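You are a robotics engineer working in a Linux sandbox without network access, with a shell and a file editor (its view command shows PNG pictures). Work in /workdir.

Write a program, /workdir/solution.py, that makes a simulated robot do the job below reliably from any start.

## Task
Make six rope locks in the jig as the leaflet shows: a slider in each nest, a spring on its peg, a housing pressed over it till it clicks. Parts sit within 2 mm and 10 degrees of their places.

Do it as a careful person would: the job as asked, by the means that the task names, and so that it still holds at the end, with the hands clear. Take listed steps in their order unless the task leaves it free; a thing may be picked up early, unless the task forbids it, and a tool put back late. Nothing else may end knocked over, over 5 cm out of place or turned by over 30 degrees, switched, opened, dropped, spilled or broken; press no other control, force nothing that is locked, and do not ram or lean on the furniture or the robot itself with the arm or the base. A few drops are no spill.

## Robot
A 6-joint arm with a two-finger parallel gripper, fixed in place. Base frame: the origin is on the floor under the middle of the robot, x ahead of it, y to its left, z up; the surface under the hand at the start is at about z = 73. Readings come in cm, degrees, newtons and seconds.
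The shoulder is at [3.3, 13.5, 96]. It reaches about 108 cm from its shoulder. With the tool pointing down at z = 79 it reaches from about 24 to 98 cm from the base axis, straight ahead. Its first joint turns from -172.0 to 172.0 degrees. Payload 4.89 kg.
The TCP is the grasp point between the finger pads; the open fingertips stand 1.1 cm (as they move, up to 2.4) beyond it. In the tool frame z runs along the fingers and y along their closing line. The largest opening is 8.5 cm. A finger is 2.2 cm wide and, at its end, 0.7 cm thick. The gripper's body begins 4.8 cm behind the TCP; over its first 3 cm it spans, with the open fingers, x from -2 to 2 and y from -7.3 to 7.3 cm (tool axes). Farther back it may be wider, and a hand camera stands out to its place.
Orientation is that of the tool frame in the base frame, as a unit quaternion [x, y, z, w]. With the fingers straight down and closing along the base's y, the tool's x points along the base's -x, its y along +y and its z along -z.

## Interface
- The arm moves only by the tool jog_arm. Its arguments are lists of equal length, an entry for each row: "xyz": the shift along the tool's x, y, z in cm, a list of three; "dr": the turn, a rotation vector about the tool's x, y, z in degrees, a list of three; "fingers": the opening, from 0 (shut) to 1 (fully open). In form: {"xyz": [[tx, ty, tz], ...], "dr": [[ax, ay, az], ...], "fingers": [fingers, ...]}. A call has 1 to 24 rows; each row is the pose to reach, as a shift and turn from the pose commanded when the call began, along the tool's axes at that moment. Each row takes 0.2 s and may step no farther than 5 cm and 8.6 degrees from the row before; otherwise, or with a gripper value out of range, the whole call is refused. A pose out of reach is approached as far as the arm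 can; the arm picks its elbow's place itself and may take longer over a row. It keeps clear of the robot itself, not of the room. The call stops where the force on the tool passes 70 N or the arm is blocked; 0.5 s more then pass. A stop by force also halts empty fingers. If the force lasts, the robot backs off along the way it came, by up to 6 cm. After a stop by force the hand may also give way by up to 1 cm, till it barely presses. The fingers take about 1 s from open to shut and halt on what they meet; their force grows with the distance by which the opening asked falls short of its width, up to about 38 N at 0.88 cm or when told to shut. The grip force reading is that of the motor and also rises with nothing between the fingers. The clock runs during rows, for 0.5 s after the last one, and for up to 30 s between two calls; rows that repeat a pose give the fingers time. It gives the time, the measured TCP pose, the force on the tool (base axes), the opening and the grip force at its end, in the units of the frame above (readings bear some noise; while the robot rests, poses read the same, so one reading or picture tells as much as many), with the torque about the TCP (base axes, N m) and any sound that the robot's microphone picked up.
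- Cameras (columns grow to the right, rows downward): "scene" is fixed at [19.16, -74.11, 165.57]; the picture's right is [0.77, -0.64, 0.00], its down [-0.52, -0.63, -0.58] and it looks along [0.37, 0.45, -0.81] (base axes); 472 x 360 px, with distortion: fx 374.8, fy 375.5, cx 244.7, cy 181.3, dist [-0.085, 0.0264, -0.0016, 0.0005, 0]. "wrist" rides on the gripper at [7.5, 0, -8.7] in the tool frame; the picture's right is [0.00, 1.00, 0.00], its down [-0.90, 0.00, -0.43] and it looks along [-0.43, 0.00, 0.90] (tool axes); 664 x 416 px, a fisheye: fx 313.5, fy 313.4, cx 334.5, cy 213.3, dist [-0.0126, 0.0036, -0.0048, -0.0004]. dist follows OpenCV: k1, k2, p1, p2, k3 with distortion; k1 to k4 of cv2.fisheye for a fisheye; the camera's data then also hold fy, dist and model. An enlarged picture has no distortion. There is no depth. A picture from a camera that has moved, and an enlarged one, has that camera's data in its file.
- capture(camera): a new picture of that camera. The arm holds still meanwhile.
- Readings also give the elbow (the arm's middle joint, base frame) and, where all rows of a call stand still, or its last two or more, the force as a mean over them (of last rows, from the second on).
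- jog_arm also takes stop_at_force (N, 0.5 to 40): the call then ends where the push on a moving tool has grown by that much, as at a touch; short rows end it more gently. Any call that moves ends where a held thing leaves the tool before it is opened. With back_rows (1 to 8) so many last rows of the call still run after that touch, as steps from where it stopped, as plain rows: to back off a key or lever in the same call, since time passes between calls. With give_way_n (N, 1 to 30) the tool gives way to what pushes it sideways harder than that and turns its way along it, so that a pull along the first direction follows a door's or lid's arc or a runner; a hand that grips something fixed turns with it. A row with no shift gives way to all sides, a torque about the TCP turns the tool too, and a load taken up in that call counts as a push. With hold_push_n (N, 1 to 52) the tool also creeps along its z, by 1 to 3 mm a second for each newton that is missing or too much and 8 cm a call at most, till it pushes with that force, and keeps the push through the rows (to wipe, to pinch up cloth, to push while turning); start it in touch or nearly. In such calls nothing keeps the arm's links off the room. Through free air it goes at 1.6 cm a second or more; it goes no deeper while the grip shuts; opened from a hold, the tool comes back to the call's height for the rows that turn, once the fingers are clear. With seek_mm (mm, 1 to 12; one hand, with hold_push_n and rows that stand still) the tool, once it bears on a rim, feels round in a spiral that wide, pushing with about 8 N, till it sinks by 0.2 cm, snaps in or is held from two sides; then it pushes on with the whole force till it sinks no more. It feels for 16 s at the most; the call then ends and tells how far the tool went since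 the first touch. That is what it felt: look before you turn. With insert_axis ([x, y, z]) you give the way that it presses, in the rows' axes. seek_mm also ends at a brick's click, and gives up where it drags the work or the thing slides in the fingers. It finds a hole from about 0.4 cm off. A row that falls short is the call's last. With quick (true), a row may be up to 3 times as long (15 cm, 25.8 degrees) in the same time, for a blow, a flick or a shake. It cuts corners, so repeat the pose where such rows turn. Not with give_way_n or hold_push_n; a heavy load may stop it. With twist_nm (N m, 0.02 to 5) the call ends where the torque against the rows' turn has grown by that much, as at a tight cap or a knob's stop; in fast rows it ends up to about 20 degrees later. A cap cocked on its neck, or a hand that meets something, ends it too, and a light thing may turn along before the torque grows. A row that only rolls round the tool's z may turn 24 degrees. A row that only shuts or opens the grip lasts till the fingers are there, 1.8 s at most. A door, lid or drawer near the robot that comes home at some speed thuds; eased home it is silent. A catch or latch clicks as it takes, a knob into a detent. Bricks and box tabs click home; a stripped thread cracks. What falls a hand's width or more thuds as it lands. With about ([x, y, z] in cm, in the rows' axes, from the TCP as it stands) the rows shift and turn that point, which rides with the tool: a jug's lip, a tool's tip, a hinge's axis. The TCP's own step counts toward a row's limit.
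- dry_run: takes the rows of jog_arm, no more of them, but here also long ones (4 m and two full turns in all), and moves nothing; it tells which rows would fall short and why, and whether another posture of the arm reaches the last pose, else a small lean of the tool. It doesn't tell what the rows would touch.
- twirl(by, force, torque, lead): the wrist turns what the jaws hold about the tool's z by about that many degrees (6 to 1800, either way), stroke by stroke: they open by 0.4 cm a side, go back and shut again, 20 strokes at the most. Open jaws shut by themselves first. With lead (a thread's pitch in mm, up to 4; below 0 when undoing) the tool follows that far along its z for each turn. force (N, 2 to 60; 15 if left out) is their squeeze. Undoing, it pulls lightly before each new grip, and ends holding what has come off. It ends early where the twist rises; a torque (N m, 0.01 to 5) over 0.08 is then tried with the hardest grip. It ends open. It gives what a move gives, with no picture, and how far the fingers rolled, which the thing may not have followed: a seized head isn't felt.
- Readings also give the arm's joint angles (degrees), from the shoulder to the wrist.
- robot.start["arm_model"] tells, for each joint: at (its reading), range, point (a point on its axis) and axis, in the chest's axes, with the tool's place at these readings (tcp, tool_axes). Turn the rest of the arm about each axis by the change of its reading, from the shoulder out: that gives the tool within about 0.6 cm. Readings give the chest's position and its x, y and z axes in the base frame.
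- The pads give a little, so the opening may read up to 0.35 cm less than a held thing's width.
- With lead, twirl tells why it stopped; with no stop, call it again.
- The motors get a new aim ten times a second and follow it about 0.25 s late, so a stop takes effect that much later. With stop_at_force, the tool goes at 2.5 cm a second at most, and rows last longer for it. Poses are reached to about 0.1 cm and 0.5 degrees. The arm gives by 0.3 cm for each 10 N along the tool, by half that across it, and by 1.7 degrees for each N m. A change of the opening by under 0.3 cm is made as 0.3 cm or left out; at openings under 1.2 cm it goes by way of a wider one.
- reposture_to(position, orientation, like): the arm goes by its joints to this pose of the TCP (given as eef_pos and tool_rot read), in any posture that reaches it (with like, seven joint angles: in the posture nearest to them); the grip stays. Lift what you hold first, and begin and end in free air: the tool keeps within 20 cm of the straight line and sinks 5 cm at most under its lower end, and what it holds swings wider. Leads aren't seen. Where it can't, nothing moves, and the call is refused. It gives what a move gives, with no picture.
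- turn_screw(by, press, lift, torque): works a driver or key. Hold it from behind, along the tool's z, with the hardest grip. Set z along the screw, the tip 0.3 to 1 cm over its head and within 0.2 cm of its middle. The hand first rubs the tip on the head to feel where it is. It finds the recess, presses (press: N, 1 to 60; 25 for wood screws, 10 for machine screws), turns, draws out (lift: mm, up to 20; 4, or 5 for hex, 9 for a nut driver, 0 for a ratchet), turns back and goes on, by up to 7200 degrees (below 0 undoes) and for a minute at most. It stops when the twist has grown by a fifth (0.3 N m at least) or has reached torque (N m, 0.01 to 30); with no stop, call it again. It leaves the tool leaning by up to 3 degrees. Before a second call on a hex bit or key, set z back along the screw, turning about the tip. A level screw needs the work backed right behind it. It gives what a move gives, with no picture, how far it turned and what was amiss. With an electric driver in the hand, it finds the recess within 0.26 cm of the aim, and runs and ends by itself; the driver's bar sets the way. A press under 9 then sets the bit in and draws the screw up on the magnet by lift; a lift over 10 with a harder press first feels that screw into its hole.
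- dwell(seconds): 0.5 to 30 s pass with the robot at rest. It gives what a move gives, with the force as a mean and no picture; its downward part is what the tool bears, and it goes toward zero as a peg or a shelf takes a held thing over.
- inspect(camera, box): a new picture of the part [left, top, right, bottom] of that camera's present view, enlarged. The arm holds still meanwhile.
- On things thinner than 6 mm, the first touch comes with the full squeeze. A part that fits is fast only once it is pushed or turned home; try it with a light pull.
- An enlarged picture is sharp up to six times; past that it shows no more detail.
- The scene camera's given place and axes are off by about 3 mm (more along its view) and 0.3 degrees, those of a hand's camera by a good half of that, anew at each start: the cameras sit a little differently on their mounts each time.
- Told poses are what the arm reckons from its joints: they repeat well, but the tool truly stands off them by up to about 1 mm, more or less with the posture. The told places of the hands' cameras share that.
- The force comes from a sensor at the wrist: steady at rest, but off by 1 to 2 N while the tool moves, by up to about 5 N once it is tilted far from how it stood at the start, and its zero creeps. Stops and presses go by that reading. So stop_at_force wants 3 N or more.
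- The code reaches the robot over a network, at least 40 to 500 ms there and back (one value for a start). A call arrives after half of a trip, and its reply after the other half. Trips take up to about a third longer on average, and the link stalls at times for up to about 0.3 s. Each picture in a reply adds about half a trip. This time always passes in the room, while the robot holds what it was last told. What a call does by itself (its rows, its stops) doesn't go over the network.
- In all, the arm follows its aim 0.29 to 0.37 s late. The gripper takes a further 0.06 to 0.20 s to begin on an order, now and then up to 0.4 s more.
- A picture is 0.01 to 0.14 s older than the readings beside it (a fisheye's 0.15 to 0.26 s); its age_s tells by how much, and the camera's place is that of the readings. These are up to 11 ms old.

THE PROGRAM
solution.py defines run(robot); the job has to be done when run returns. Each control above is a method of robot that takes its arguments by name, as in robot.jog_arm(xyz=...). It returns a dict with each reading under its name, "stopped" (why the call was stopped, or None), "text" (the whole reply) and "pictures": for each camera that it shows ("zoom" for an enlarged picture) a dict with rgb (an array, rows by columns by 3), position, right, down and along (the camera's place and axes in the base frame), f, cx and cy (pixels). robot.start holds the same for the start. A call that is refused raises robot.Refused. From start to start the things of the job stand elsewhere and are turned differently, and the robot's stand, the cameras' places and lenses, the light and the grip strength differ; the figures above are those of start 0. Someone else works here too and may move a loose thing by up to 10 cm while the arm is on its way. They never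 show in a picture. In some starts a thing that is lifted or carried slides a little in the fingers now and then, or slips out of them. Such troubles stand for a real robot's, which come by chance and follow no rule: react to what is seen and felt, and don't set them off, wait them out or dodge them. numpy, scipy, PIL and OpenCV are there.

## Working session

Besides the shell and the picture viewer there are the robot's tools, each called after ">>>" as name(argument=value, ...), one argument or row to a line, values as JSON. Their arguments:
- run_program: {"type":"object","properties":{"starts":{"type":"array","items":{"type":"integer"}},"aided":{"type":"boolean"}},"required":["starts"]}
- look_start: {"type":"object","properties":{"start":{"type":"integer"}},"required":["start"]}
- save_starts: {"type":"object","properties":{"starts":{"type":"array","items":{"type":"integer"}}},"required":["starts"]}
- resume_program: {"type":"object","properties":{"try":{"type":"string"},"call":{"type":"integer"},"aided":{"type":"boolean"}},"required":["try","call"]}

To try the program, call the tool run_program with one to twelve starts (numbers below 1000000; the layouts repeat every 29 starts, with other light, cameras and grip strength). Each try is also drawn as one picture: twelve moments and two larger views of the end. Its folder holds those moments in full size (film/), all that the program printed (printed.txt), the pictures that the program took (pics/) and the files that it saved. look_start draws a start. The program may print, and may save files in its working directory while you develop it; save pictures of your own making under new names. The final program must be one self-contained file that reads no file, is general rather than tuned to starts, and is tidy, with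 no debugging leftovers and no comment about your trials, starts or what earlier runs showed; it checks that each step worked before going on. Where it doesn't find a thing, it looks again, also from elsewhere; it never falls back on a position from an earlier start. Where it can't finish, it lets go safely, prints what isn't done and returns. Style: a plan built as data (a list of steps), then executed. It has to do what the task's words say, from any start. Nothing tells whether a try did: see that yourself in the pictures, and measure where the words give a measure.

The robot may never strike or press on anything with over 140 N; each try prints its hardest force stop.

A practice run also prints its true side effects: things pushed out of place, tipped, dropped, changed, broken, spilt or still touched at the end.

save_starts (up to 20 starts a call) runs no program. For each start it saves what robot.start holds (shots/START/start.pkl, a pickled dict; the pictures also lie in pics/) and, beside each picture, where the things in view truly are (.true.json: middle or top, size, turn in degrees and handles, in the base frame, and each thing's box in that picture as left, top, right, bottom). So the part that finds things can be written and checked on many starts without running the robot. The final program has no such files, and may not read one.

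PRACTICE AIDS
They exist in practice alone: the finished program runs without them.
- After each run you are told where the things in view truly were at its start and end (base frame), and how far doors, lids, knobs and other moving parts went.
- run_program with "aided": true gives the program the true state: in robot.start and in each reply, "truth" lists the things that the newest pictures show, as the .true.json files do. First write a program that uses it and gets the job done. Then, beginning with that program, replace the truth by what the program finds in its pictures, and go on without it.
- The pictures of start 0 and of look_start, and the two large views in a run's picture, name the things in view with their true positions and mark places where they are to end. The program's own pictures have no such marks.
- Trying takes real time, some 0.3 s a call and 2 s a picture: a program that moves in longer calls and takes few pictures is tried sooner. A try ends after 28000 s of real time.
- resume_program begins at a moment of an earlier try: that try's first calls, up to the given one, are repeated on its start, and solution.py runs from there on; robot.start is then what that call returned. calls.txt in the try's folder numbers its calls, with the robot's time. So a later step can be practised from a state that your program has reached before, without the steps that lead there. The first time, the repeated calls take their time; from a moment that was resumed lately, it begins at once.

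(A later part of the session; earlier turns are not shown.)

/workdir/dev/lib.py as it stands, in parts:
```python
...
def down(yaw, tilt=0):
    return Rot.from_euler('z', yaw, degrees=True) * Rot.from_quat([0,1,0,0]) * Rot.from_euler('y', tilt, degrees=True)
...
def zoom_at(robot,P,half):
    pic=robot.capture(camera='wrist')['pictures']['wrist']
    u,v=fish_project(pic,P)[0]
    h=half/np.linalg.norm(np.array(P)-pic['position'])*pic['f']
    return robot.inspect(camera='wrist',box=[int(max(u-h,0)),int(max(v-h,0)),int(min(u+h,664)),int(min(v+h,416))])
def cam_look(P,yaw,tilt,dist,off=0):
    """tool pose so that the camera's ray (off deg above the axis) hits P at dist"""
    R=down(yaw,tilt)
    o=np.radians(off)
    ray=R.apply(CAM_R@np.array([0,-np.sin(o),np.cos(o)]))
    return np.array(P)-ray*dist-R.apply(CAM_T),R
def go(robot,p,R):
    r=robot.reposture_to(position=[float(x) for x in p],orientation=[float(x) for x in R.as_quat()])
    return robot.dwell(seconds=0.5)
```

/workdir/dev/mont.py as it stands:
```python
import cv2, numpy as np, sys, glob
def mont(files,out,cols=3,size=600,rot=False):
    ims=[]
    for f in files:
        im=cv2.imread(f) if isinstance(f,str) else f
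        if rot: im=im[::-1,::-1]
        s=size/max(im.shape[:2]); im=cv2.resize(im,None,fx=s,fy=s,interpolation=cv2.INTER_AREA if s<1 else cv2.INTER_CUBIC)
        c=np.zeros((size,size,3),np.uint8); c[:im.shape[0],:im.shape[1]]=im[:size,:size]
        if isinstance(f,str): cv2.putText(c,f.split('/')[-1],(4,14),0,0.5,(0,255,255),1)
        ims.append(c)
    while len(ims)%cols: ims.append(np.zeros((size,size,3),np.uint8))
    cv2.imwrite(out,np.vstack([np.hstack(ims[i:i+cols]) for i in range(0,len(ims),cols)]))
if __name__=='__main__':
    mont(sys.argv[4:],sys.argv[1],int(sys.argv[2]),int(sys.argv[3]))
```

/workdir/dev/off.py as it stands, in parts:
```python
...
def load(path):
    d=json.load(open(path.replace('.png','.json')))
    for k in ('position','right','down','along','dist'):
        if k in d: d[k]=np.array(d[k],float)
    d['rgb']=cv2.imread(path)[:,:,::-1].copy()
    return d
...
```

>>> run_program(
  starts=[3,7,12,18,19],
  aided=true,
)

```text
start 3: the program ran to its end; ended at 5 s after 6 calls; force stops 0; side effects: none; picture: runs/004_start3/film.png
truly, at the start (base frame, cm): rope lock slider middle [109.1, 1.8, 74.3], turned 110.0 degrees; rope lock slider middle [66.1, 14.9, 74.3], turned -135.0 degrees; rope lock slider middle [72.9, 40.6, 74.3], turned 103.0 degrees; rope lock slider middle [68.9, 6.6, 74.3], turned -119.0 degrees; rope lock slider middle [109.9, 6.8, 74.3], turned -98.0 degrees; rope lock slider middle [90.4, 2.6, 75.5], turned 152.0 degrees; rope lock spring middle [74.5, 21.6, 75.0], turned -80.0 degrees; rope lock housing middle [44.2, 18.9, 73.6], turned 97.0 degrees; rope lock housing middle [70.0, 12.8, 73.6], turned -47.0 degrees; rope lock housing middle [82.7, 31.2, 73.6], turned 100.0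 degrees; rope lock housing middle [41.4, 37.5, 73.6], turned -67.0 degrees; rope lock housing middle [78.7, 26.7, 74.3], turned 101.0 degrees; rope lock housing middle [63.8, 32.5, 74.6], turned -38.0 degrees
truly, at the end (base frame, cm): rope lock slider middle [109.1, 1.8, 74.3], turned 110.0 degrees; rope lock slider middle [66.1, 14.9, 74.3], turned -135.0 degrees; rope lock slider middle [72.9, 40.6, 74.3], turned 103.0 degrees; rope lock slider middle [68.9, 6.6, 74.3], turned -119.0 degrees; rope lock slider middle [109.9, 6.8, 74.3], turned -98.0 degrees; rope lock slider middle [90.4, 2.6, 75.5], turned 152.0 degrees; rope lock housing middle [44.2, 18.9, 73.6], turned 97.0 degrees; rope lock housing middle [70.0, 12.8, 73.6], turned -47.0 degrees; rope lock housing middle [82.7, 31.2, 73.6], turned 100.0 degrees; rope lock housing middle [41.4, 37.5, 73.6], turned -67.0 degrees; rope lock housing middle [78.7, 26.7, 74.3], turned 101.0 degrees; rope lock housing middle [63.8, 32.5, 74.6], turned -38.0 degrees
t 1.8213024139404297
t 5.673358201980591
18

start 7: the program ran to its end; ended at 5 s after 6 calls; force stops 0; side effects: none; picture: runs/004_start7/film.png
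truly, at the start (base frame, cm): rope lock slider middle [74.9, -11.2, 74.3], turned -7.0 degrees; rope lock slider middle [80.8, 7.5, 75.3], turned -43.0 degrees; rope lock slider middle [73.8, 1.4, 74.3], turned 65.0 degrees; rope lock slider middle [64.9, 3.4, 74.3], turned 99.0 degrees; rope lock slider middle [110.4, -12.5, 74.3], turned -151.0 degrees; rope lock slider middle [100.0, -23.9, 74.3], turned 55.0 degrees; rope lock housing middle [51.2, 17.2, 73.6], turned 129.0 degrees; rope lock housing middle [69.9, 46.6, 73.6], turned 76.0 degrees; rope lock housing middle [76.3, 27.4, 73.6], turned -128.0 degrees; rope lock housing middle [59.2, 44.9, 73.6], turned -38.0 degrees; rope lock housing middle [72.0, 35.1, 73.6], turned -124.0 degrees; rope lock housing middle [85.8, 14.1, 73.6], turned -14.0 degrees; housing rack middle [59.8, 29.3, 73.9], turned -45.0 degrees
truly, at the end (base frame, cm): rope lock slider middle [74.9, -11.2, 74.3], turned -7.0 degrees; rope lock slider middle [80.8, 7.5, 75.3], turned -43.0 degrees; rope lock slider middle [73.8, 1.4, 74.3], turned 65.0 degrees; rope lock spring middle [71.2, 17.0, 75.0], turned 54.0 degrees; rope lock slider middle [64.9, 3.4, 74.3], turned 99.0 degrees; rope lock slider middle [110.4, -12.5, 74.3], turned -151.0 degrees; rope lock slider middle [100.0, -23.9, 74.3], turned 55.0 degrees; rope lock housing middle [51.2, 17.2, 73.6], turned 129.0 degrees; rope lock housing middle [69.9, 46.6, 73.6], turned 76.0 degrees; rope lock housing middle [76.3, 27.4, 73.6], turned -128.0 degrees; rope lock housing middle [59.2, 44.9, 73.6], turned -38.0 degrees; rope lock housing middle [72.0, 35.1, 73.6], turned -124.0 degrees; rope lock housing middle [85.8, 14.1, 73.6], turned -14.0 degrees; slider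 rack middle [91.6, -2.5, 73.9], turned -45.0 degrees
t 1.518763542175293
t 5.636354207992554
20

start 12: the program ran to its end; ended at 4 s after 6 calls; force stops 0; side effects: none; picture: runs/004_start12/film.png
truly, at the start (base frame, cm): rope lock slider middle [58.4, -62.5, 74.3], turned -75.0 degrees; rope lock slider middle [73.8, -50.6, 75.3], turned 125.0 degrees; rope lock slider middle [75.2, -56.8, 73.3], turned -120.0 degrees; rope lock slider middle [78.1, -72.6, 74.3], turned -163.0 degrees; rope lock slider middle [64.7, -68.4, 75.5], turned 35.0 degrees; rope lock slider middle [54.8, -79.9, 74.3], turned -141.0 degrees; rope lock housing middle [54.2, -47.8, 73.6], turned -157.0 degrees; rope lock housing middle [79.2, -36.7, 73.6], turned -148.0 degrees; rope lock housing middle [61.1, -50.6, 74.1], turned -104.0 degrees; rope lock housing middle [52.0, -37.2, 73.6], turned 63.0 degrees; rope lock housing middle [61.3, -10.2, 73.6], turned 77.0 degrees; rope lock housing middle [67.2, -34.3, 74.6], turned -66.0 degrees
truly, at the end (base frame, cm): rope lock slider middle [58.4, -62.5, 74.3], turned -75.0 degrees; rope lock slider middle [73.8, -50.6, 75.3], turned 125.0 degrees; rope lock slider middle [75.2, -56.8, 73.3], turned -120.0 degrees; rope lock slider middle [78.1, -72.6, 74.3], turned -163.0 degrees; rope lock slider middle [64.7, -68.4, 75.5], turned 35.0 degrees; rope lock slider middle [54.8, -79.9, 74.3], turned -141.0 degrees; rope lock housing middle [54.2, -47.8, 73.6], turned -157.0 degrees; rope lock housing middle [79.2, -36.7, 73.6], turned -148.0 degrees; rope lock housing middle [61.1, -50.6, 74.1], turned -104.0 degrees; rope lock housing middle [52.0, -37.2, 73.6], turned 63.0 degrees; rope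 lock housing middle [61.3, -10.2, 73.6], turned 77.0 degrees; rope lock housing middle [67.2, -34.3, 74.6], turned -66.0 degrees
t 1.6498737335205078
t 5.249811172485352
15

start 18: the program ran to its end; ended at 3 s after 6 calls; force stops 0; side effects: none; picture: runs/004_start18/film.png
truly, at the start (base frame, cm): rope lock slider middle [74.7, -71.4, 74.3], turned 82.0 degrees; rope lock spring middle [70.1, -59.9, 74.0], turned 127.0 degrees; rope lock slider middle [77.1, -64.5, 74.3], turned -130.0 degrees; rope lock spring middle [73.2, -48.0, 74.0], turned -55.0 degrees; rope lock slider middle [49.9, -45.4, 74.3], turned 72.0 degrees; rope lock spring middle [46.3, -43.1, 74.0], turned -110.0 degrees; rope lock slider middle [71.9, -43.3, 74.3], turned 45.0 degrees; rope lock spring middle [67.4, -30.9, 75.0], turned 89.0 degrees; rope lock slider middle [53.1, -41.1, 74.3], turned 95.0 degrees; rope lock spring middle [79.8, -52.6, 74.0], turned -162.0 degrees; rope lock slider middle [46.9, -35.3, 74.3], turned 26.0 degrees; rope lock spring middle [56.5, -41.9, 74.0], turned 20.0 degrees; rope lock housing middle [73.8, -6.0, 73.6], turned 30.0 degrees; rope lock housing middle [52.0, -22.9, 73.6], turned 156.0 degrees; rope lock housing middle [44.6, -23.5, 73.6], turned 119.0 degrees; rope lock housing middle [74.9, -23.5, 73.6], turned -16.0 degrees
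truly, at the end (base frame, cm): rope lock slider middle [77.1, -64.5, 74.3], turned -130.0 degrees; rope lock slider middle [49.9, -45.4, 74.3], turned 72.0 degrees; rope lock slider middle [71.9, -43.3, 74.3], turned 45.0 degrees; rope lock slider middle [53.1, -41.1, 74.3], turned 95.0 degrees; rope lock slider middle [46.9, -35.3, 74.3], turned 26.0 degrees; rope lock housing middle [73.8, -6.0, 73.6], turned 30.0 degrees; rope lock housing middle [52.0, -22.9, 73.6], turned 156.0 degrees; rope lock housing middle [44.6, -23.5, 73.6], turned 119.0 degrees; rope lock housing middle [74.9, -23.5, 73.6], turned -16.0 degrees; rope lock housing middle [63.3, -7.0, 74.8], turned 79.0 degrees; rope lock housing middle [75.3, -14.8, 73.6], turned -46.0 degrees; rope lock leaflet middle [89.6, -26.5, 86.3], turned -89.0 degrees; slider rack middle [63.0, -51.5, 73.9], turned -90.0 degrees
t 1.3286023139953613
t 4.221101522445679
20

start 19: the program ran to its end; ended at 4 s after 6 calls; force stops 0; side effects: none; picture: runs/004_start19/film.png
truly, at the start (base frame, cm): rope lock slider middle [74.9, -75.3, 74.3], turned -137.0 degrees; rope lock slider middle [53.3, -50.5, 74.3], turned -6.0 degrees; rope lock slider middle [84.1, -59.5, 74.3], turned 148.0 degrees; rope lock slider middle [58.7, -77.5, 74.3], turned 89.0 degrees; rope lock slider middle [63.7, -64.8, 73.3], turned 17.0 degrees; rope lock slider middle [51.3, -42.4, 74.3], turned 58.0 degrees; rope lock housing middle [76.1, -5.9, 73.6], turned -8.0 degrees; rope lock housing middle [67.6, -40.6, 74.6], turned -77.0 degrees; rope lock housing middle [82.1, -40.5, 73.6], turned 1.0 degrees; rope lock housing middle [62.2, -36.3, 74.6], turned 60.0 degrees; rope lock housing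 middle [68.3, -12.3, 74.3], turned -75.0 degrees; rope lock housing middle [74.3, 2.3, 73.6], turned 53.0 degrees
truly, at the end (base frame, cm): rope lock slider middle [74.9, -75.3, 74.3], turned -137.0 degrees; rope lock slider middle [53.3, -50.5, 74.3], turned -6.0 degrees; rope lock slider middle [84.1, -59.5, 74.3], turned 148.0 degrees; rope lock slider middle [58.7, -77.5, 74.3], turned 89.0 degrees; rope lock slider middle [63.7, -64.8, 73.3], turned 17.0 degrees; rope lock slider middle [51.3, -42.4, 74.3], turned 58.0 degrees; rope lock housing middle [76.1, -5.9, 73.6], turned -8.0 degrees; rope lock housing middle [67.6, -40.6, 74.6], turned -77.0 degrees; rope lock housing middle [82.1, -40.5, 73.6], turned 1.0 degrees; rope lock housing middle [62.2, -36.3, 74.6], turned 60.0 degrees; rope lock housing middle [68.3, -12.3, 74.3], turned -75.0 degrees; rope lock housing middle [74.3, 2.3, 73.6], turned 53.0 degrees; rope lock leaflet middle [96.1, -34.2, 86.3], turned -89.0 degrees; slider rack middle [68.0, -55.6, 73.9], turned -85.0 degrees
t 1.6281185150146484
t 5.472782135009766
20
```

```bash
cd /workdir; ls runs; cat runs/00[4-8]*/printed.txt; python3 - <<'E'
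import pickle,glob,numpy as np
for d in sorted(glob.glob('/workdir/runs/00[4-8]*')):
    T=pickle.load(open(d+'/truth.pkl','rb'))
    print(d,len(T))
    for t in sorted(T,key=lambda t:-np.hypot(t['centre'][0]-6,t['centre'][1])):
        r=np.hypot(t['centre'][0]-6,t['centre'][1])
        if r>88 or 'lock' not in t['name'] or 'leaf' in t['name']: print('   ',t['name'],t['centre'],t['size'],t['yaw'],round(r,1))
E
python3 dev/mont.py /tmp/a.png 3 640 runs/00[4-8]*/pics/003_wrist.png
```

```text
002_start0
003_start0
004_start12
004_start18
004_start19
004_start3
004_start7
t 1.6498737335205078
t 5.249811172485352
15
t 1.3286023139953613
t 4.221101522445679
20
t 1.6281185150146484
t 5.472782135009766
20
t 1.8213024139404297
t 5.673358201980591
18
t 1.518763542175293
t 5.636354207992554
20
/workdir/runs/004_start12 15
    rope lock slider [78.1, -72.6, 74.3] [3.6, 0.7, 2.6] -163.0 102.3
    rope lock slider [54.8, -79.9, 74.3] [3.6, 0.7, 2.6] -141.0 93.6
    rope lock slider [64.7, -68.4, 75.5] [3.6, 0.7, 2.6] 35.0 90.1
    rope lock slider [75.2, -56.8, 73.3] [3.6, 0.7, 2.6] -120.0 89.5
/workdir/runs/004_start18 20
    rope lock slider [74.7, -71.4, 74.3] [3.6, 0.7, 2.6] 82.0 99.1
    rope lock slider [77.1, -64.5, 74.3] [3.6, 0.7, 2.6] -130.0 96.0
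    rope lock spring [79.8, -52.6, 74.0] [0.6, 0.6, 2.1] -162.0 90.6
    rope lock leaflet [89.6, -26.5, 86.3] [42.0, 19.3, 26.5] -89.0 87.7
    slider rack [63.0, -51.5, 73.9] [13.2, 16.4, 1.8] -90.0 76.8
/workdir/runs/004_start19 20
    rope lock slider [74.9, -75.3, 74.3] [3.6, 0.7, 2.6] -137.0 102.1
    rope lock slider [84.1, -59.5, 74.3] [3.6, 0.7, 2.6] 148.0 98.2
    rope lock leaflet [96.1, -34.2, 86.3] [42.0, 19.3, 26.5] -89.0 96.4
    rope lock slider [58.7, -77.5, 74.3] [3.6, 0.7, 2.6] 89.0 93.7
    rope lock spring [79.6, -53.2, 74.0] [0.6, 0.6, 2.1] 62.0 90.8
    rope lock spring [81.4, -48.7, 74.0] [0.6, 0.6, 2.1] 130.0 89.8
    slider rack [68.0, -55.6, 73.9] [13.2, 16.4, 1.8] -85.0 83.3
/workdir/runs/004_start3 18
    rope lock slider [109.9, 6.8, 74.3] [3.6, 0.7, 2.6] -98.0 104.1
    rope lock slider [109.1, 1.8, 74.3] [3.6, 0.7, 2.6] 110.0 103.1
    rope lock spring [101.8, -0.9, 74.0] [0.6, 0.6, 2.1] -177.0 95.8
/workdir/runs/004_start7 20
    rope lock slider [110.4, -12.5, 74.3] [3.6, 0.7, 2.6] -151.0 105.1
    rope lock spring [103.8, -3.5, 74.0] [0.6, 0.6, 2.1] -142.0 97.9
    rope lock slider [100.0, -23.9, 74.3] [3.6, 0.7, 2.6] 55.0 97.0
    rope lock spring [97.8, -21.0, 74.0] [0.6, 0.6, 2.1] 29.0 94.2
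    rope lock spring [96.1, -22.4, 74.0] [0.6, 0.6, 2.1] 63.0 92.8
    rope lock spring [93.2, -25.7, 74.0] [0.6, 0.6, 2.1] -143.0 90.9
    slider rack [91.6, -2.5, 73.9] [13.2, 16.4, 1.8] -45.0 85.6
    housing rack [59.8, 29.3, 73.9] [13.2, 16.4, 1.8] -45.0 61.3
```

```bash
cd /workdir; python3 dev/mont.py /tmp/a.png 3 640 runs/004_start{3,7,12,18,19}/pics/003_wrist.png runs/004_start7/pics/004_zoom.png
```

```text
(no output)
```

View /tmp/a.png

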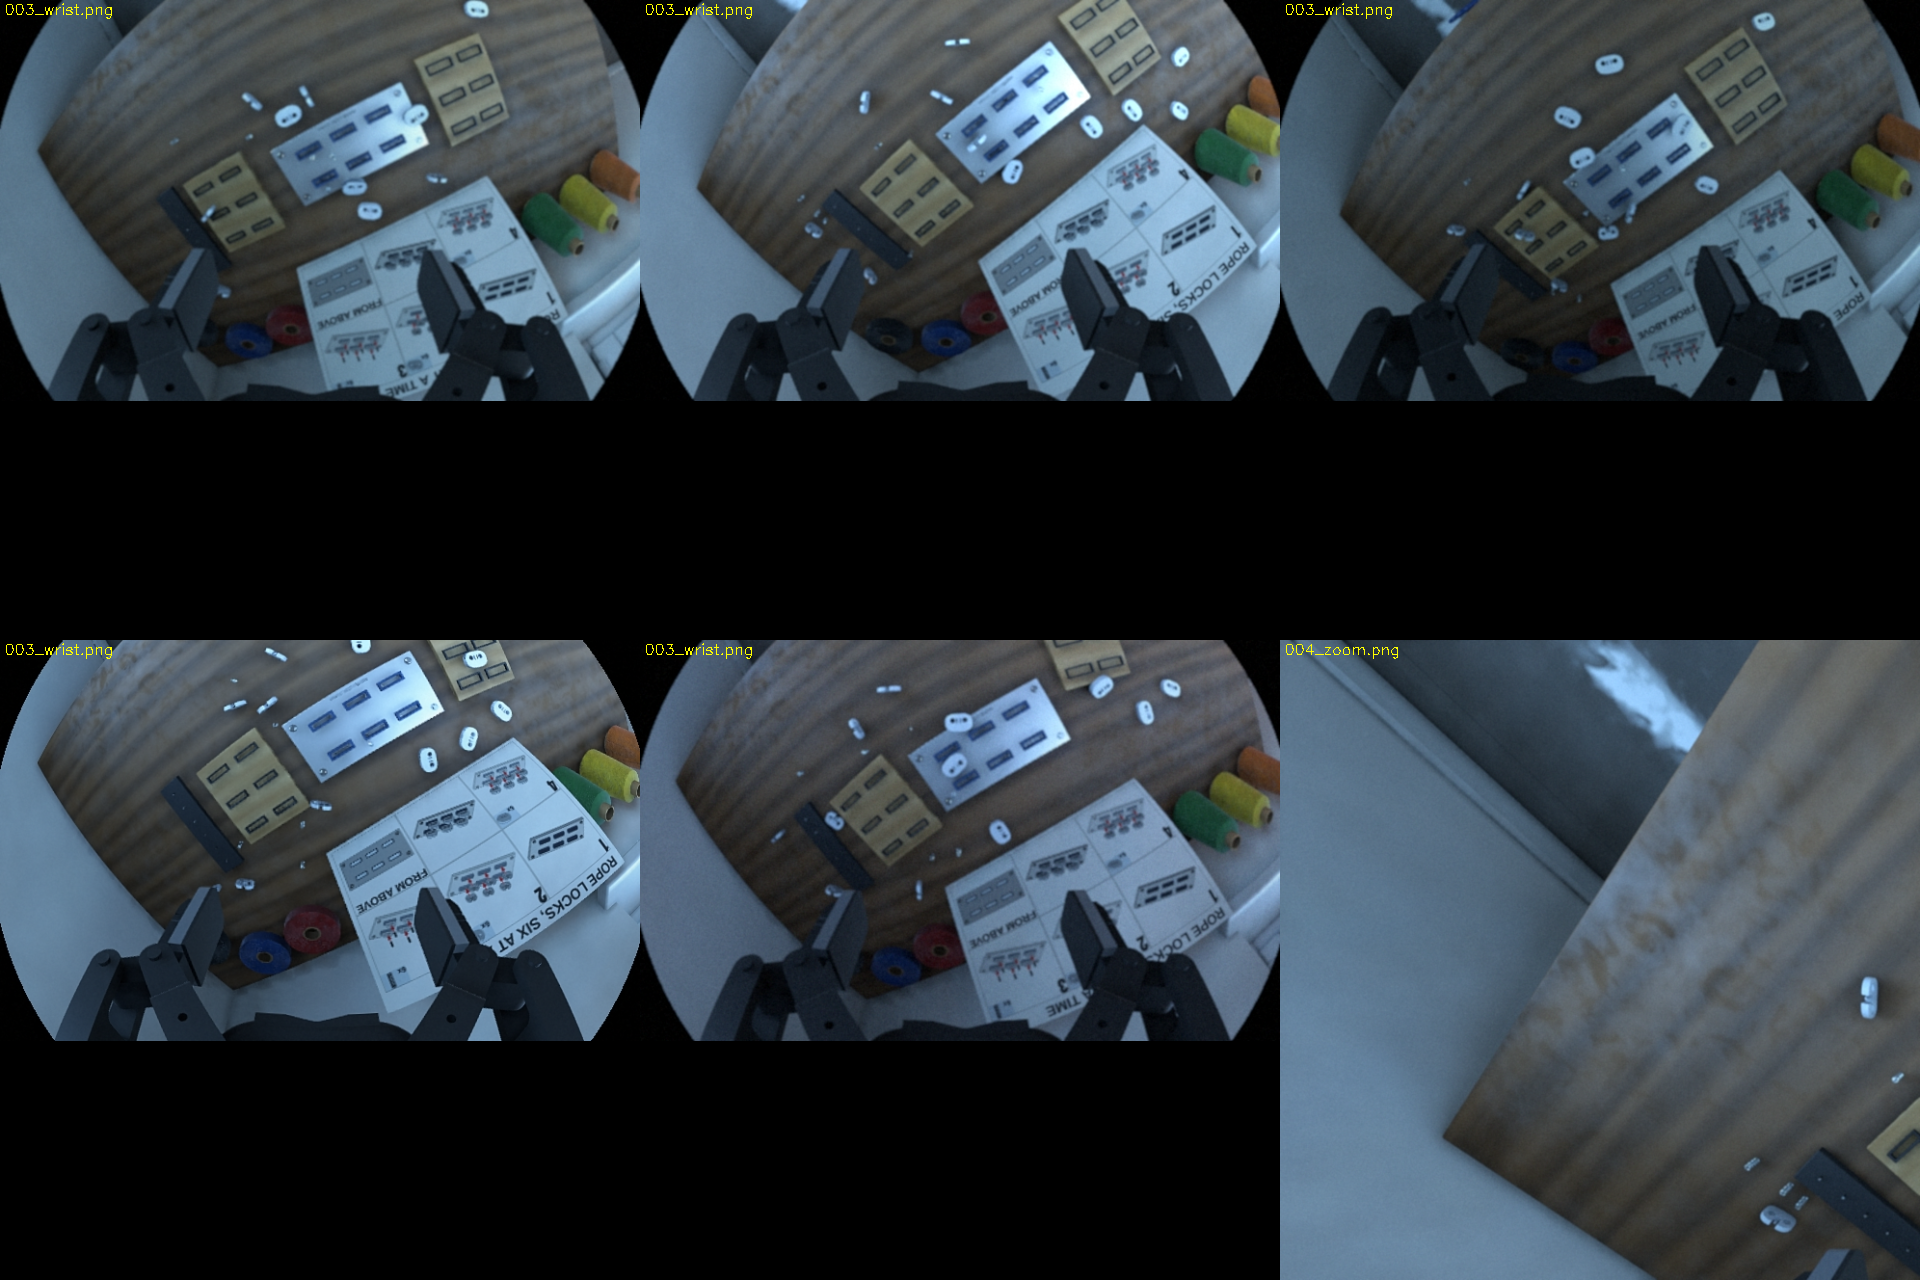

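```bash
cd /workdir && cat > solution.py <<'E'
import sys,time; sys.path.insert(0,'/workdir/dev')
from lib import *
def jog(robot,xyz,f,dr=None,**k):
    n=len(xyz)
    return robot.jog_arm(xyz=[[float(a) for a in x] for x in xyz],dr=dr or [[0,0,0]]*n,fingers=[f]*n,**k)
def show(tag,r): print(tag,r['t'],r['eef_pos'],r['tool_rot'],r['contact_force'],r['grip_width'],r['grip_force'],r['stopped'])
def run(robot):
    # nadir views of fixtures
    for P,h in (([58,-29,74.8],13),([61.3,-6,74.8],10),([58,-51,74.8],10),([57,-64,74],12)):
        p,R=cam_look(P,0,25.5,36,0); go(robot,p,R); zoom_at(robot,P,h)
    # hand seen from the side by the scene camera
    sc=robot.start['pictures']['scene']
    for yaw,f in ((50,1),(50,0.1),(140,0.1)):
        P=np.array([45,-45,100.]); go(robot,P,down(yaw,-40 if yaw==50 else 0)); jog(robot,[[0,0,0]],f)
        d=P+[0,0,6]-sc['position']; u=sc['cx']+sc['f']*(d@sc['right'])/(d@sc['along']); v=sc['cy']+sc['f']*(d@sc['down'])/(d@sc['along'])
        r=robot.inspect(camera='scene',box=[int(u-70),int(v-70),int(u+70),int(v+70)])
        print(yaw,f,robot.dwell(seconds=0.5)['text'])
    # small moves
    r=go(robot,[42,-44,82],down(0)); show('start',r)
    for d in (0.02,0.02,0.05,-0.05,-0.02,0.1,-0.1,1,-1):
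        t0=time.time(); r=jog(robot,[[0,d,0]],0.1); show(f'y {d} {time.time()-t0:.2f}',r)
    r=robot.dwell(seconds=1); show('dwell',r)
    for d in (0.03,-0.03,3,-3):
        r=jog(robot,[[d,0,0]],0.1); show(f'x {d}',r); r=robot.dwell(seconds=0.5); show('dwell',r)
    # touch the table at several openings
    for f in (0,0.15,0.35,0.5,0.7,1.0):
        go(robot,[42,-44,77],down(0)); r=jog(robot,[[0,0,0]],f); show(f'open {f}',r)
        z0=75.8 if f<0.6 else 75.3 if f<0.8 else 74.6
        r=jog(robot,[[0,0,77-z0]],f); show('near',r)
        t0=time.time(); r=jog(robot,[[0,0,0.05*(i+1)] for i in range(24)],f,stop_at_force=3); show(f'touch {time.time()-t0:.2f}',r)
        if f==0: print(r['text'])
        r=robot.dwell(seconds=0.5); show('dwell',r)
        r=jog(robot,[[0,0,-1]],f); show('up1',r)
E
```

```text
(no output)
```

>>> run_program(
  starts=[0],
)

```text
start 0: the program crashed; ended at 11 s after 13 calls; force stops 0; side effects: none; picture: runs/005_start0/film.png
truly, at the start (base frame, cm): rope lock slider middle [65.4, -39.1, 73.3], turned -71.0 degrees; rope lock spring middle [43.0, -34.1, 74.0], turned 56.0 degrees; rope lock slider middle [67.9, -48.6, 74.3], turned -104.0 degrees; rope lock slider middle [55.3, -25.9, 75.3], turned -32.0 degrees; rope lock slider middle [54.4, -32.7, 75.3], turned 2.0 degrees; rope lock slider middle [60.6, -16.9, 75.3], turned -102.0 degrees; rope lock spring middle [70.0, -42.9, 74.0], turned 85.0 degrees; rope lock slider middle [59.8, -45.4, 75.5], turned 61.0 degrees; rope lock spring middle [67.8, -57.6, 74.0], turned -40.0 degrees; rope lock housing middle [58.5, -9.7, 74.8], turned 71.0 degrees; rope lock housing middle [47.1, -13.6, 73.6], turned 71.0 degrees; rope lock housing middle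 [40.6, -17.8, 73.6], turned -11.0 degrees; rope lock housing middle [68.7, -34.9, 73.6], turned 121.0 degrees; rope lock housing middle [59.7, 9.0, 73.6], turned 39.0 degrees; rope lock housing middle [47.3, -26.2, 73.6], turned -141.0 degrees; housing rack middle [61.3, -5.9, 73.9], turned -89.0 degrees
truly, at the end (base frame, cm): rope lock slider middle [65.4, -39.1, 73.3], turned -71.0 degrees; rope lock spring middle [43.0, -34.1, 74.0], turned 56.0 degrees; rope lock slider middle [67.9, -48.6, 74.3], turned -104.0 degrees; rope lock slider middle [55.3, -25.9, 75.3], turned -32.0 degrees; rope lock spring middle [60.3, -71.0, 74.0], turned -112.0 degrees; rope lock slider middle [54.4, -32.7, 75.3], turned 2.0 degrees; rope lock spring middle [49.2, -60.4, 74.0], turned -168.0 degrees; rope lock slider middle [60.6, -16.9, 75.3], turned -102.0 degrees; rope lock slider middle [59.8, -45.4, 75.5], turned 61.0 degrees; rope lock spring middle [67.8, -57.6, 74.0], turned -40.0 degrees; rope lock housing middle [58.5, -9.7, 74.8], turned 71.0 degrees; rope lock housing middle [47.1, -13.6, 73.6], turned 71.0 degrees; rope lock housing middle [40.6, -17.8, 73.6], turned -11.0 degrees; rope lock housing middle [68.7, -34.9, 73.6], turned 121.0 degrees; rope lock housing middle [59.7, 9.0, 73.6], turned 39.0 degrees; rope lock housing middle [47.3, -26.2, 73.6], turned -141.0 degrees
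Traceback (most recent call last):
  File "solution.py", line 10, in run
    p,R=cam_look(P,0,25.5,36,0); go(robot,p,R); zoom_at(robot,P,h)
                                 ~~^^^^^^^^^^^
  File "/workdir/dev/lib.py", line 27, in go
    r=robot.reposture_to(position=[float(x) for x in p],orientation=[float(x) for x in R.as_quat()])
Refused: it found no way there; nothing moved
```

```bash
cd /workdir; d=$(ls -d runs/* | tail -1); grep -v -e '^chest' -e '^elbow' -e '^torque' $d/printed.txt | cut -c1-260; ls $d/pics | grep zoom.png;  python3 dev/mont.py /tmp/a.png 3 640 $(ls $d/pics/*zoom.png | tail -3)
```

```text
Traceback (most recent call last):
  File "solution.py", line 10, in run
    p,R=cam_look(P,0,25.5,36,0); go(robot,p,R); zoom_at(robot,P,h)
                                 ~~^^^^^^^^^^^
  File "/workdir/dev/lib.py", line 27, in go
    r=robot.reposture_to(position=[float(x) for x in p],orientation=[float(x) for x in R.as_quat()])
Refused: it found no way there; nothing moved
004_zoom.png
009_zoom.png
013_zoom.png
```

View /tmp/a.png

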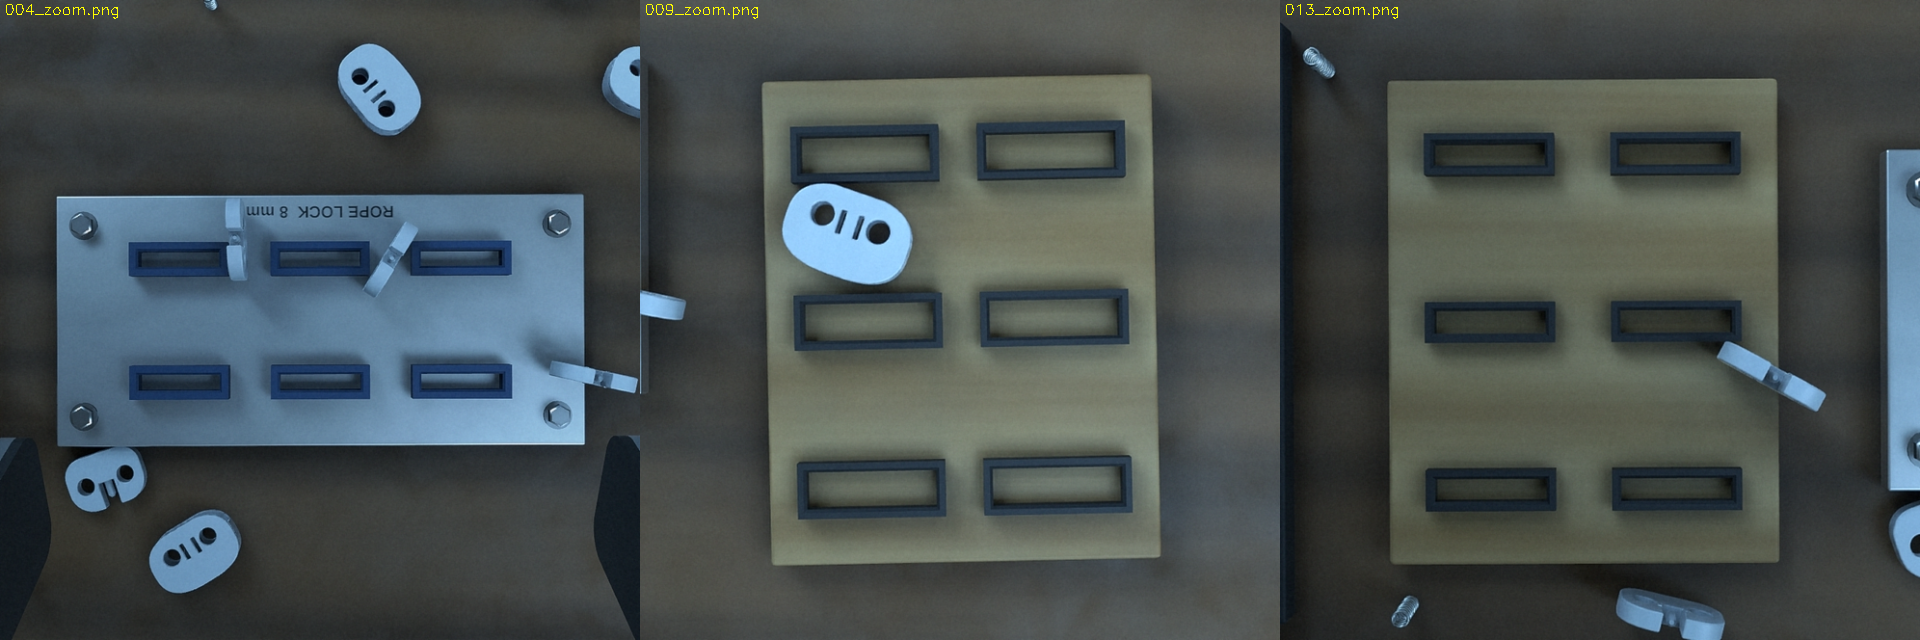

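```bash
cd /workdir && python3 - <<'E'
s=open('solution.py').read()
s=s.replace("(([58,-29,74.8],13),([61.3,-6,74.8],10),([58,-51,74.8],10),([57,-64,74],12))","(([57,-64,74],12),)").replace("cam_look(P,0,25.5,36,0)","cam_look(P,0,0,32,15)")
open('solution.py','w').write(s)
E
```

```text
(no output)
```

>>> run_program(
  starts=[0],
)

```text
start 0: the program ran to its end; ended at 113 s after 81 calls; force stops 0; side effects: none; picture: runs/006_start0/film.png
truly, at the start (base frame, cm): rope lock slider middle [65.4, -39.1, 73.3], turned -71.0 degrees; rope lock spring middle [43.0, -34.1, 74.0], turned 56.0 degrees; rope lock slider middle [67.9, -48.6, 74.3], turned -104.0 degrees; rope lock slider middle [55.3, -25.9, 75.3], turned -32.0 degrees; rope lock slider middle [54.4, -32.7, 75.3], turned 2.0 degrees; rope lock slider middle [60.6, -16.9, 75.3], turned -102.0 degrees; rope lock spring middle [70.0, -42.9, 74.0], turned 85.0 degrees; rope lock slider middle [59.8, -45.4, 75.5], turned 61.0 degrees; rope lock spring middle [67.8, -57.6, 74.0], turned -40.0 degrees; rope lock housing middle [58.5, -9.7, 74.8], turned 71.0 degrees; rope lock housing middle [47.1, -13.6, 73.6], turned 71.0 degrees; rope lock housing middle [40.6, -17.8, 73.6], turned -11.0 degrees; rope lock housing middle [68.7, -34.9, 73.6], turned 121.0 degrees; rope lock housing middle [59.7, 9.0, 73.6], turned 39.0 degrees; rope lock housing middle [47.3, -26.2, 73.6], turned -141.0 degrees; housing rack middle [61.3, -5.9, 73.9], turned -89.0 degrees
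truly, at the end (base frame, cm): rope lock slider middle [65.4, -39.1, 73.3], turned -71.0 degrees; rope lock spring middle [43.0, -34.1, 74.0], turned 56.0 degrees; rope lock slider middle [67.9, -48.6, 74.3], turned -104.0 degrees; rope lock spring middle [43.2, -59.1, 74.0], turned 7.0 degrees; rope lock slider middle [55.3, -25.9, 75.3], turned -32.0 degrees; rope lock slider middle [54.4, -32.7, 75.3], turned 2.0 degrees; rope lock slider middle [60.6, -16.9, 75.3], turned -102.0 degrees; rope lock spring middle [70.0, -42.9, 74.0], turned 85.0 degrees; rope lock slider middle [59.8, -45.4, 75.5], turned 61.0 degrees; rope lock housing middle [58.5, -9.7, 74.8], turned 71.0 degrees; rope lock housing middle [47.1, -13.6, 73.6], turned 71.0 degrees; rope lock housing middle [40.6, -17.8, 73.6], turned -11.0 degrees; rope lock housing middle [68.7, -34.9, 73.6], turned 121.0 degrees; rope lock housing middle [59.7, 9.0, 73.6], turned 39.0 degrees; rope lock housing middle [47.3, -26.2, 73.6], turned -141.0 degrees; slider rack middle [58.0, -51.5, 73.9], turned -90.0 degrees

up1 72.4 [41.99, -43.97, 76.45] [0.001, 1.0, 0.001, 0.001] [0.0, 0.0, -0.3] 1.3 0.0 None
open 0.35 76.0 [42.0, -43.97, 76.95] [0.001, 1.0, 0.001, 0.0] [-0.3, 0.0, -0.3] 2.99 0.1 None
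near 77.0 [42.0, -43.99, 75.82] [0.001, 1.0, 0.002, 0.0] [-0.6, 0.1, 0.3] 2.99 0.1 None
touch 1.36 80.5 [42.02, -43.96, 75.38] [0.001, 1.0, 0.001, 0.0] [0.0, 0.0, 1.4] 2.99 0.5 stopped in row 14: the force on the tool changed by as much as was asked; the commanded pose now lies on the row's line, as far along as the tool got
dwell 81.6 [42.02, -43.97, 75.38] [0.001, 1.0, 0.001, 0.0] [-0.4, 0.5, 1.3] 2.99 0.1 None
up1 82.6 [42.01, -43.95, 76.36] [0.001, 1.0, 0.001, 0.001] [-0.1, 0.4, 0.1] 2.99 0.1 None
open 0.5 86.2 [42.02, -43.97, 76.95] [0.001, 1.0, 0.001, 0.0] [0.0, 0.2, 0.0] 4.28 0.1 None
near 87.2 [42.03, -43.99, 75.81] [0.001, 1.0, 0.002, 0.0] [0.0, 0.4, 0.4] 4.28 0.0 None
touch 1.37 90.7 [42.03, -43.98, 75.21] [0.001, 1.0, 0.001, 0.0] [-0.4, 0.1, 1.1] 4.28 0.0 stopped in row 14: the force on the tool changed by as much as was asked; the commanded pose now lies on the row's line, as far along as the tool got
dwell 91.8 [42.04, -43.99, 75.22] [0.001, 1.0, 0.001, 0.0] [-0.7, 0.0, 1.2] 4.28 0.0 None
up1 92.8 [42.03, -43.95, 76.21] [0.001, 1.0, 0.001, 0.001] [-0.2, 0.1, 0.1] 4.28 0.0 None
open 0.7 96.3 [41.98, -44.06, 76.99] [0.001, 1.0, 0.001, 0.0] [-0.5, -0.5, -0.1] 6.01 0.1 None
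near 97.3 [41.98, -44.03, 75.32] [0.001, 1.0, 0.002, 0.0] [-0.8, 0.3, 0.8] 6.01 0.1 None
touch 1.51 100.6 [41.97, -44.01, 74.9] [0.001, 1.0, 0.001, 0.0] [-0.4, 0.1, 1.1] 6.01 0.2 stopped in row 13: the force on the tool changed by as much as was asked; the commanded pose now lies on the row's line, as far along as the tool got
dwell 101.7 [41.97, -44.01, 74.9] [0.001, 1.0, 0.001, 0.0] [-0.5, 0.4, 1.1] 6.01 0.3 None
up1 102.7 [41.97, -43.98, 75.87] [0.001, 1.0, 0.001, 0.001] [0.0, 0.1, -0.1] 6.01 0.0 None
open 1.0 106.3 [41.97, -44.02, 76.99] [0.001, 1.0, 0.001, 0.001] [-0.2, 0.3, 0.0] 8.5 0.1 None
near 107.3 [42.0, -44.03, 74.61] [0.001, 1.0, 0.002, 0.0] [-0.1, 0.1, 0.5] 8.5 0.1 None
touch 1.47 110.9 [41.99, -44.03, 74.09] [0.001, 1.0, 0.001, 0.0] [0.1, 0.1, 1.5] 8.53 0.0 stopped in row 15: the force on the tool changed by as much as was asked; the commanded pose now lies on the row's line, as far along as the tool got
dwell 112.0 [41.99, -44.03, 74.09] [0.001, 1.0, 0.001, 0.0] [-0.4, 0.2, 1.2] 8.53 0.3 None
up1 113.2 [42.0, -44.03, 75.05] [0.001, 1.0, 0.001, 0.001] [-0.4, -0.2, 0.0] 8.5 0.1 None
```

```bash
cd /workdir; d=$(ls -d runs/* | tail -1); grep -v -e '^chest' -e '^elbow' -e '^torque' $d/printed.txt | cut -c1-200 | head -50; ls $d/pics | grep zoom.png;  python3 dev/mont.py /tmp/a.png 3 640 $(ls $d/pics/*zoom.png | tail -3)
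```

```text
50 1 t: 11.6
eef_pos: [45.02, -44.98, 99.97]
tool_rot: [-0.396, 0.852, 0.145, 0.311]
contact_force: [-0.1, -0.6, 0.1]
mean force: [0.03, -0.72, 0.16]
grip_width: 8.53
grip_force: 0.0
joint angles: [-75.1, 22.5, 0.0, 86.0, 82.6, 58.2, -132.5]
50 0.1 t: 17.2
eef_pos: [45.02, -44.98, 99.97]
tool_rot: [-0.396, 0.852, 0.145, 0.311]
contact_force: [-0.1, -1.0, 0.4]
mean force: [-0.01, -0.64, 0.2]
grip_width: 0.83
grip_force: 0.0
joint angles: [-75.1, 22.5, 0.0, 86.0, 82.6, 58.2, -132.5]
140 0.1 t: 27.2
eef_pos: [45.02, -44.99, 100.0]
tool_rot: [0.94, -0.341, -0.002, 0.001]
contact_force: [-0.1, 0.3, -0.4]
mean force: [0.02, 0.24, -0.16]
grip_width: 0.83
grip_force: 0.0
joint angles: [-62.0, 15.1, 0.0, 94.0, 109.0, 90.3, 158.0]
start 33.8 [42.02, -44.03, 81.96] [0.001, 1.0, 0.001, 0.0] [-0.2, 0.0, 0.5] 0.83 0.1 None
y 0.02 0.43 34.8 [42.02, -44.03, 81.96] [0.001, 1.0, 0.001, 0.0] [-0.4, 0.5, 0.3] 0.83 0.2 None
y 0.02 0.42 35.8 [42.02, -44.03, 81.96] [0.001, 1.0, 0.001, 0.0] [-0.2, 0.3, 0.2] 0.83 0.0 None
y 0.05 0.42 36.8 [42.01, -43.89, 81.95] [0.001, 1.0, 0.001, 0.0] [0.1, -0.1, 0.0] 0.83 0.1 None
y -0.05 0.45 37.9 [42.01, -43.89, 81.96] [0.001, 1.0, 0.001, 0.0] [0.1, 0.4, 0.1] 0.83 0.2 None
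y -0.02 0.61 38.9 [42.01, -44.02, 81.98] [0.001, 1.0, 0.002, 0.0] [-0.1, 0.2, -0.1] 0.83 0.0 None
y 0.1 0.43 40.0 [42.01, -43.86, 81.97] [0.001, 1.0, 0.001, 0.0] [-0.1, 0.1, 0.1] 0.83 0.1 None
y -0.1 0.42 40.9 [42.03, -44.0, 81.97] [0.001, 1.0, 0.002, 0.0] [-0.2, 0.6, -0.3] 0.83 0.0 None
y 1 0.44 42.0 [41.99, -43.0, 82.05] [0.001, 1.0, 0.001, 0.0] [-0.2, -0.2, -0.3] 0.83 0.0 None
y -1 0.42 42.9 [41.98, -43.93, 81.97] [0.001, 1.0, 0.002, 0.0] [0.2, 0.3, -0.1] 0.83 0.1 None
dwell 44.6 [41.98, -43.94, 81.99] [0.001, 1.0, 0.001, 0.0] [0.0, 0.6, 0.1] 0.83 0.0 None
x 0.03 45.6 [41.98, -43.94, 81.99] [0.001, 1.0, 0.001, 0.0] [0.0, 0.6, 0.1] 0.83 0.1 None
dwell 46.7 [41.98, -43.94, 81.99] [0.001, 1.0, 0.001, 0.0] [-0.2, 0.4, -0.2] 0.83 0.1 None
x -0.03 47.7 [41.98, -43.94, 81.99] [0.001, 1.0, 0.001, 0.0] [-0.1, 0.9, -0.2] 0.83 0.0 None
dwell 48.8 [41.98, -43.94, 81.99] [0.001, 1.0, 0.001, 0.0] [-0.2, 0.7, 0.3] 0.83 0.0 None
x 3 49.9 [39.05, -44.01, 81.96] [0.001, 1.0, 0.001, 0.001] [0.5, 0.6, 0.1] 0.83 0.2 None
dwell 51.0 [39.06, -43.99, 81.96] [0.001, 1.0, 0.002, 0.0] [0.2, 0.3, -0.1] 0.83 0.0 None
x -3 52.0 [42.0, -43.97, 81.98] [0.001, 1.0, 0.002, -0.001] [-0.5, 0.7, 0.0] 0.83 0.1 None
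dwell 53.1 [42.0, -43.98, 81.99] [0.001, 1.0, 0.001, 0.0] [-0.3, 0.4, 0.0] 0.83 0.1 None
open 0 56.7 [41.98, -43.98, 76.98] [0.001, 1.0, 0.001, 0.0] [-0.1, 0.6, 1.2] 0.0 30.8 None
near 57.8 [41.98, -43.98, 75.82] [0.001, 1.0, 0.002, 0.0] [-0.2, -0.1, 0.6] 0.0 30.9 None
touch 1.63 61.0 [41.98, -43.98, 75.38] [0.001, 1.0, 0.001, 0.0] [0.0, 0.0, 1.3] 0.0 30.0 stopped in row 13: the force on the tool changed by as much as was asked; the commanded pose now lies on the ro
t: 61.0
eef_pos: [41.98, -43.98, 75.38]
tool_rot: [0.001, 1.0, 0.001, 0.0]
contact_force: [0.0, 0.0, 1.3]
004_zoom.png
009_zoom.png
015_zoom.png
021_zoom.png
```

View /tmp/a.png

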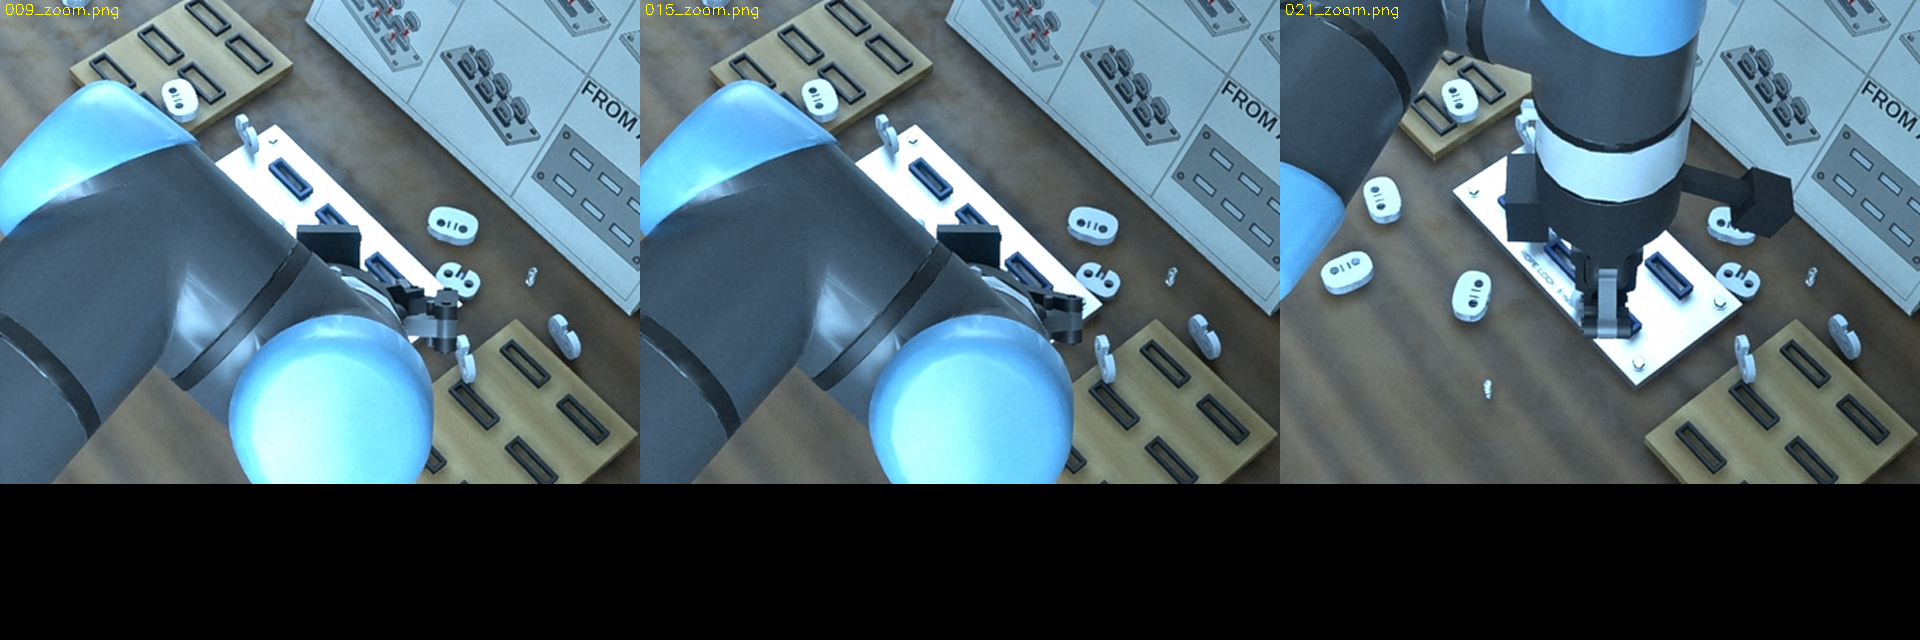

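```bash
cd /workdir && cat > solution.py <<'E'
import sys,time; sys.path.insert(0,'/workdir/dev')
from lib import *
def run(robot):
    P0=np.array([58.,-29,84]); R=down(0); Ri=R.inv()
    go(robot,P0,R); cmd=[P0.copy()]
    def path(pts,**k):
        rows=[Ri.apply(np.array(p)-cmd[0]).tolist() for p in pts]
        r=robot.jog_arm(xyz=rows,dr=[[0,0,0]]*len(rows),fingers=[0.1]*len(rows),**k); cmd[0]=np.array(pts[-1],float)
        return np.array(r['eef_pos'])-cmd[0]
    rng=np.random.default_rng(0)
    def f(e): return ' '.join('%+3.0f'%(x*100) for x in e)
    for name,off,n,hold in (('diag fast',[.6,.6,1.],2,0),('diag fast hold',[.6,.6,1.],2,3),('diag slow',[.4,.4,.6],8,0),('small',[.15,.15,.15],1,0),('ease',[.6,.6,1.],-1,0)):
        out=[]
        for k in range(6):
            T=P0+rng.uniform(-.1,.1,3)
            fr=np.linspace(1,0,n+1) if n>0 else np.array([1,.6,.3,.15,.07,.03,0])
            e=path([T+off]*2+[T+np.array(off)*s for s in fr]+[T]*hold)
            e2=np.array(robot.dwell(seconds=0.6)['eef_pos'])-T
            e3=path([T-[0,0,0.1*i] for i in range(1,9)])
            out.append(f(e)+' |'+f(e2)+' |'+f(e3))
        print(name); print('\n'.join(out))
    print('ramp y')
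    print(' , '.join(f(path([cmd[0]+[0,0.02,0]])) for i in range(14)))
    print('ramp x')
    print(' , '.join(f(path([cmd[0]+[0.02,0,0]])) for i in range(14)))
E
```

```text
(no output)
```

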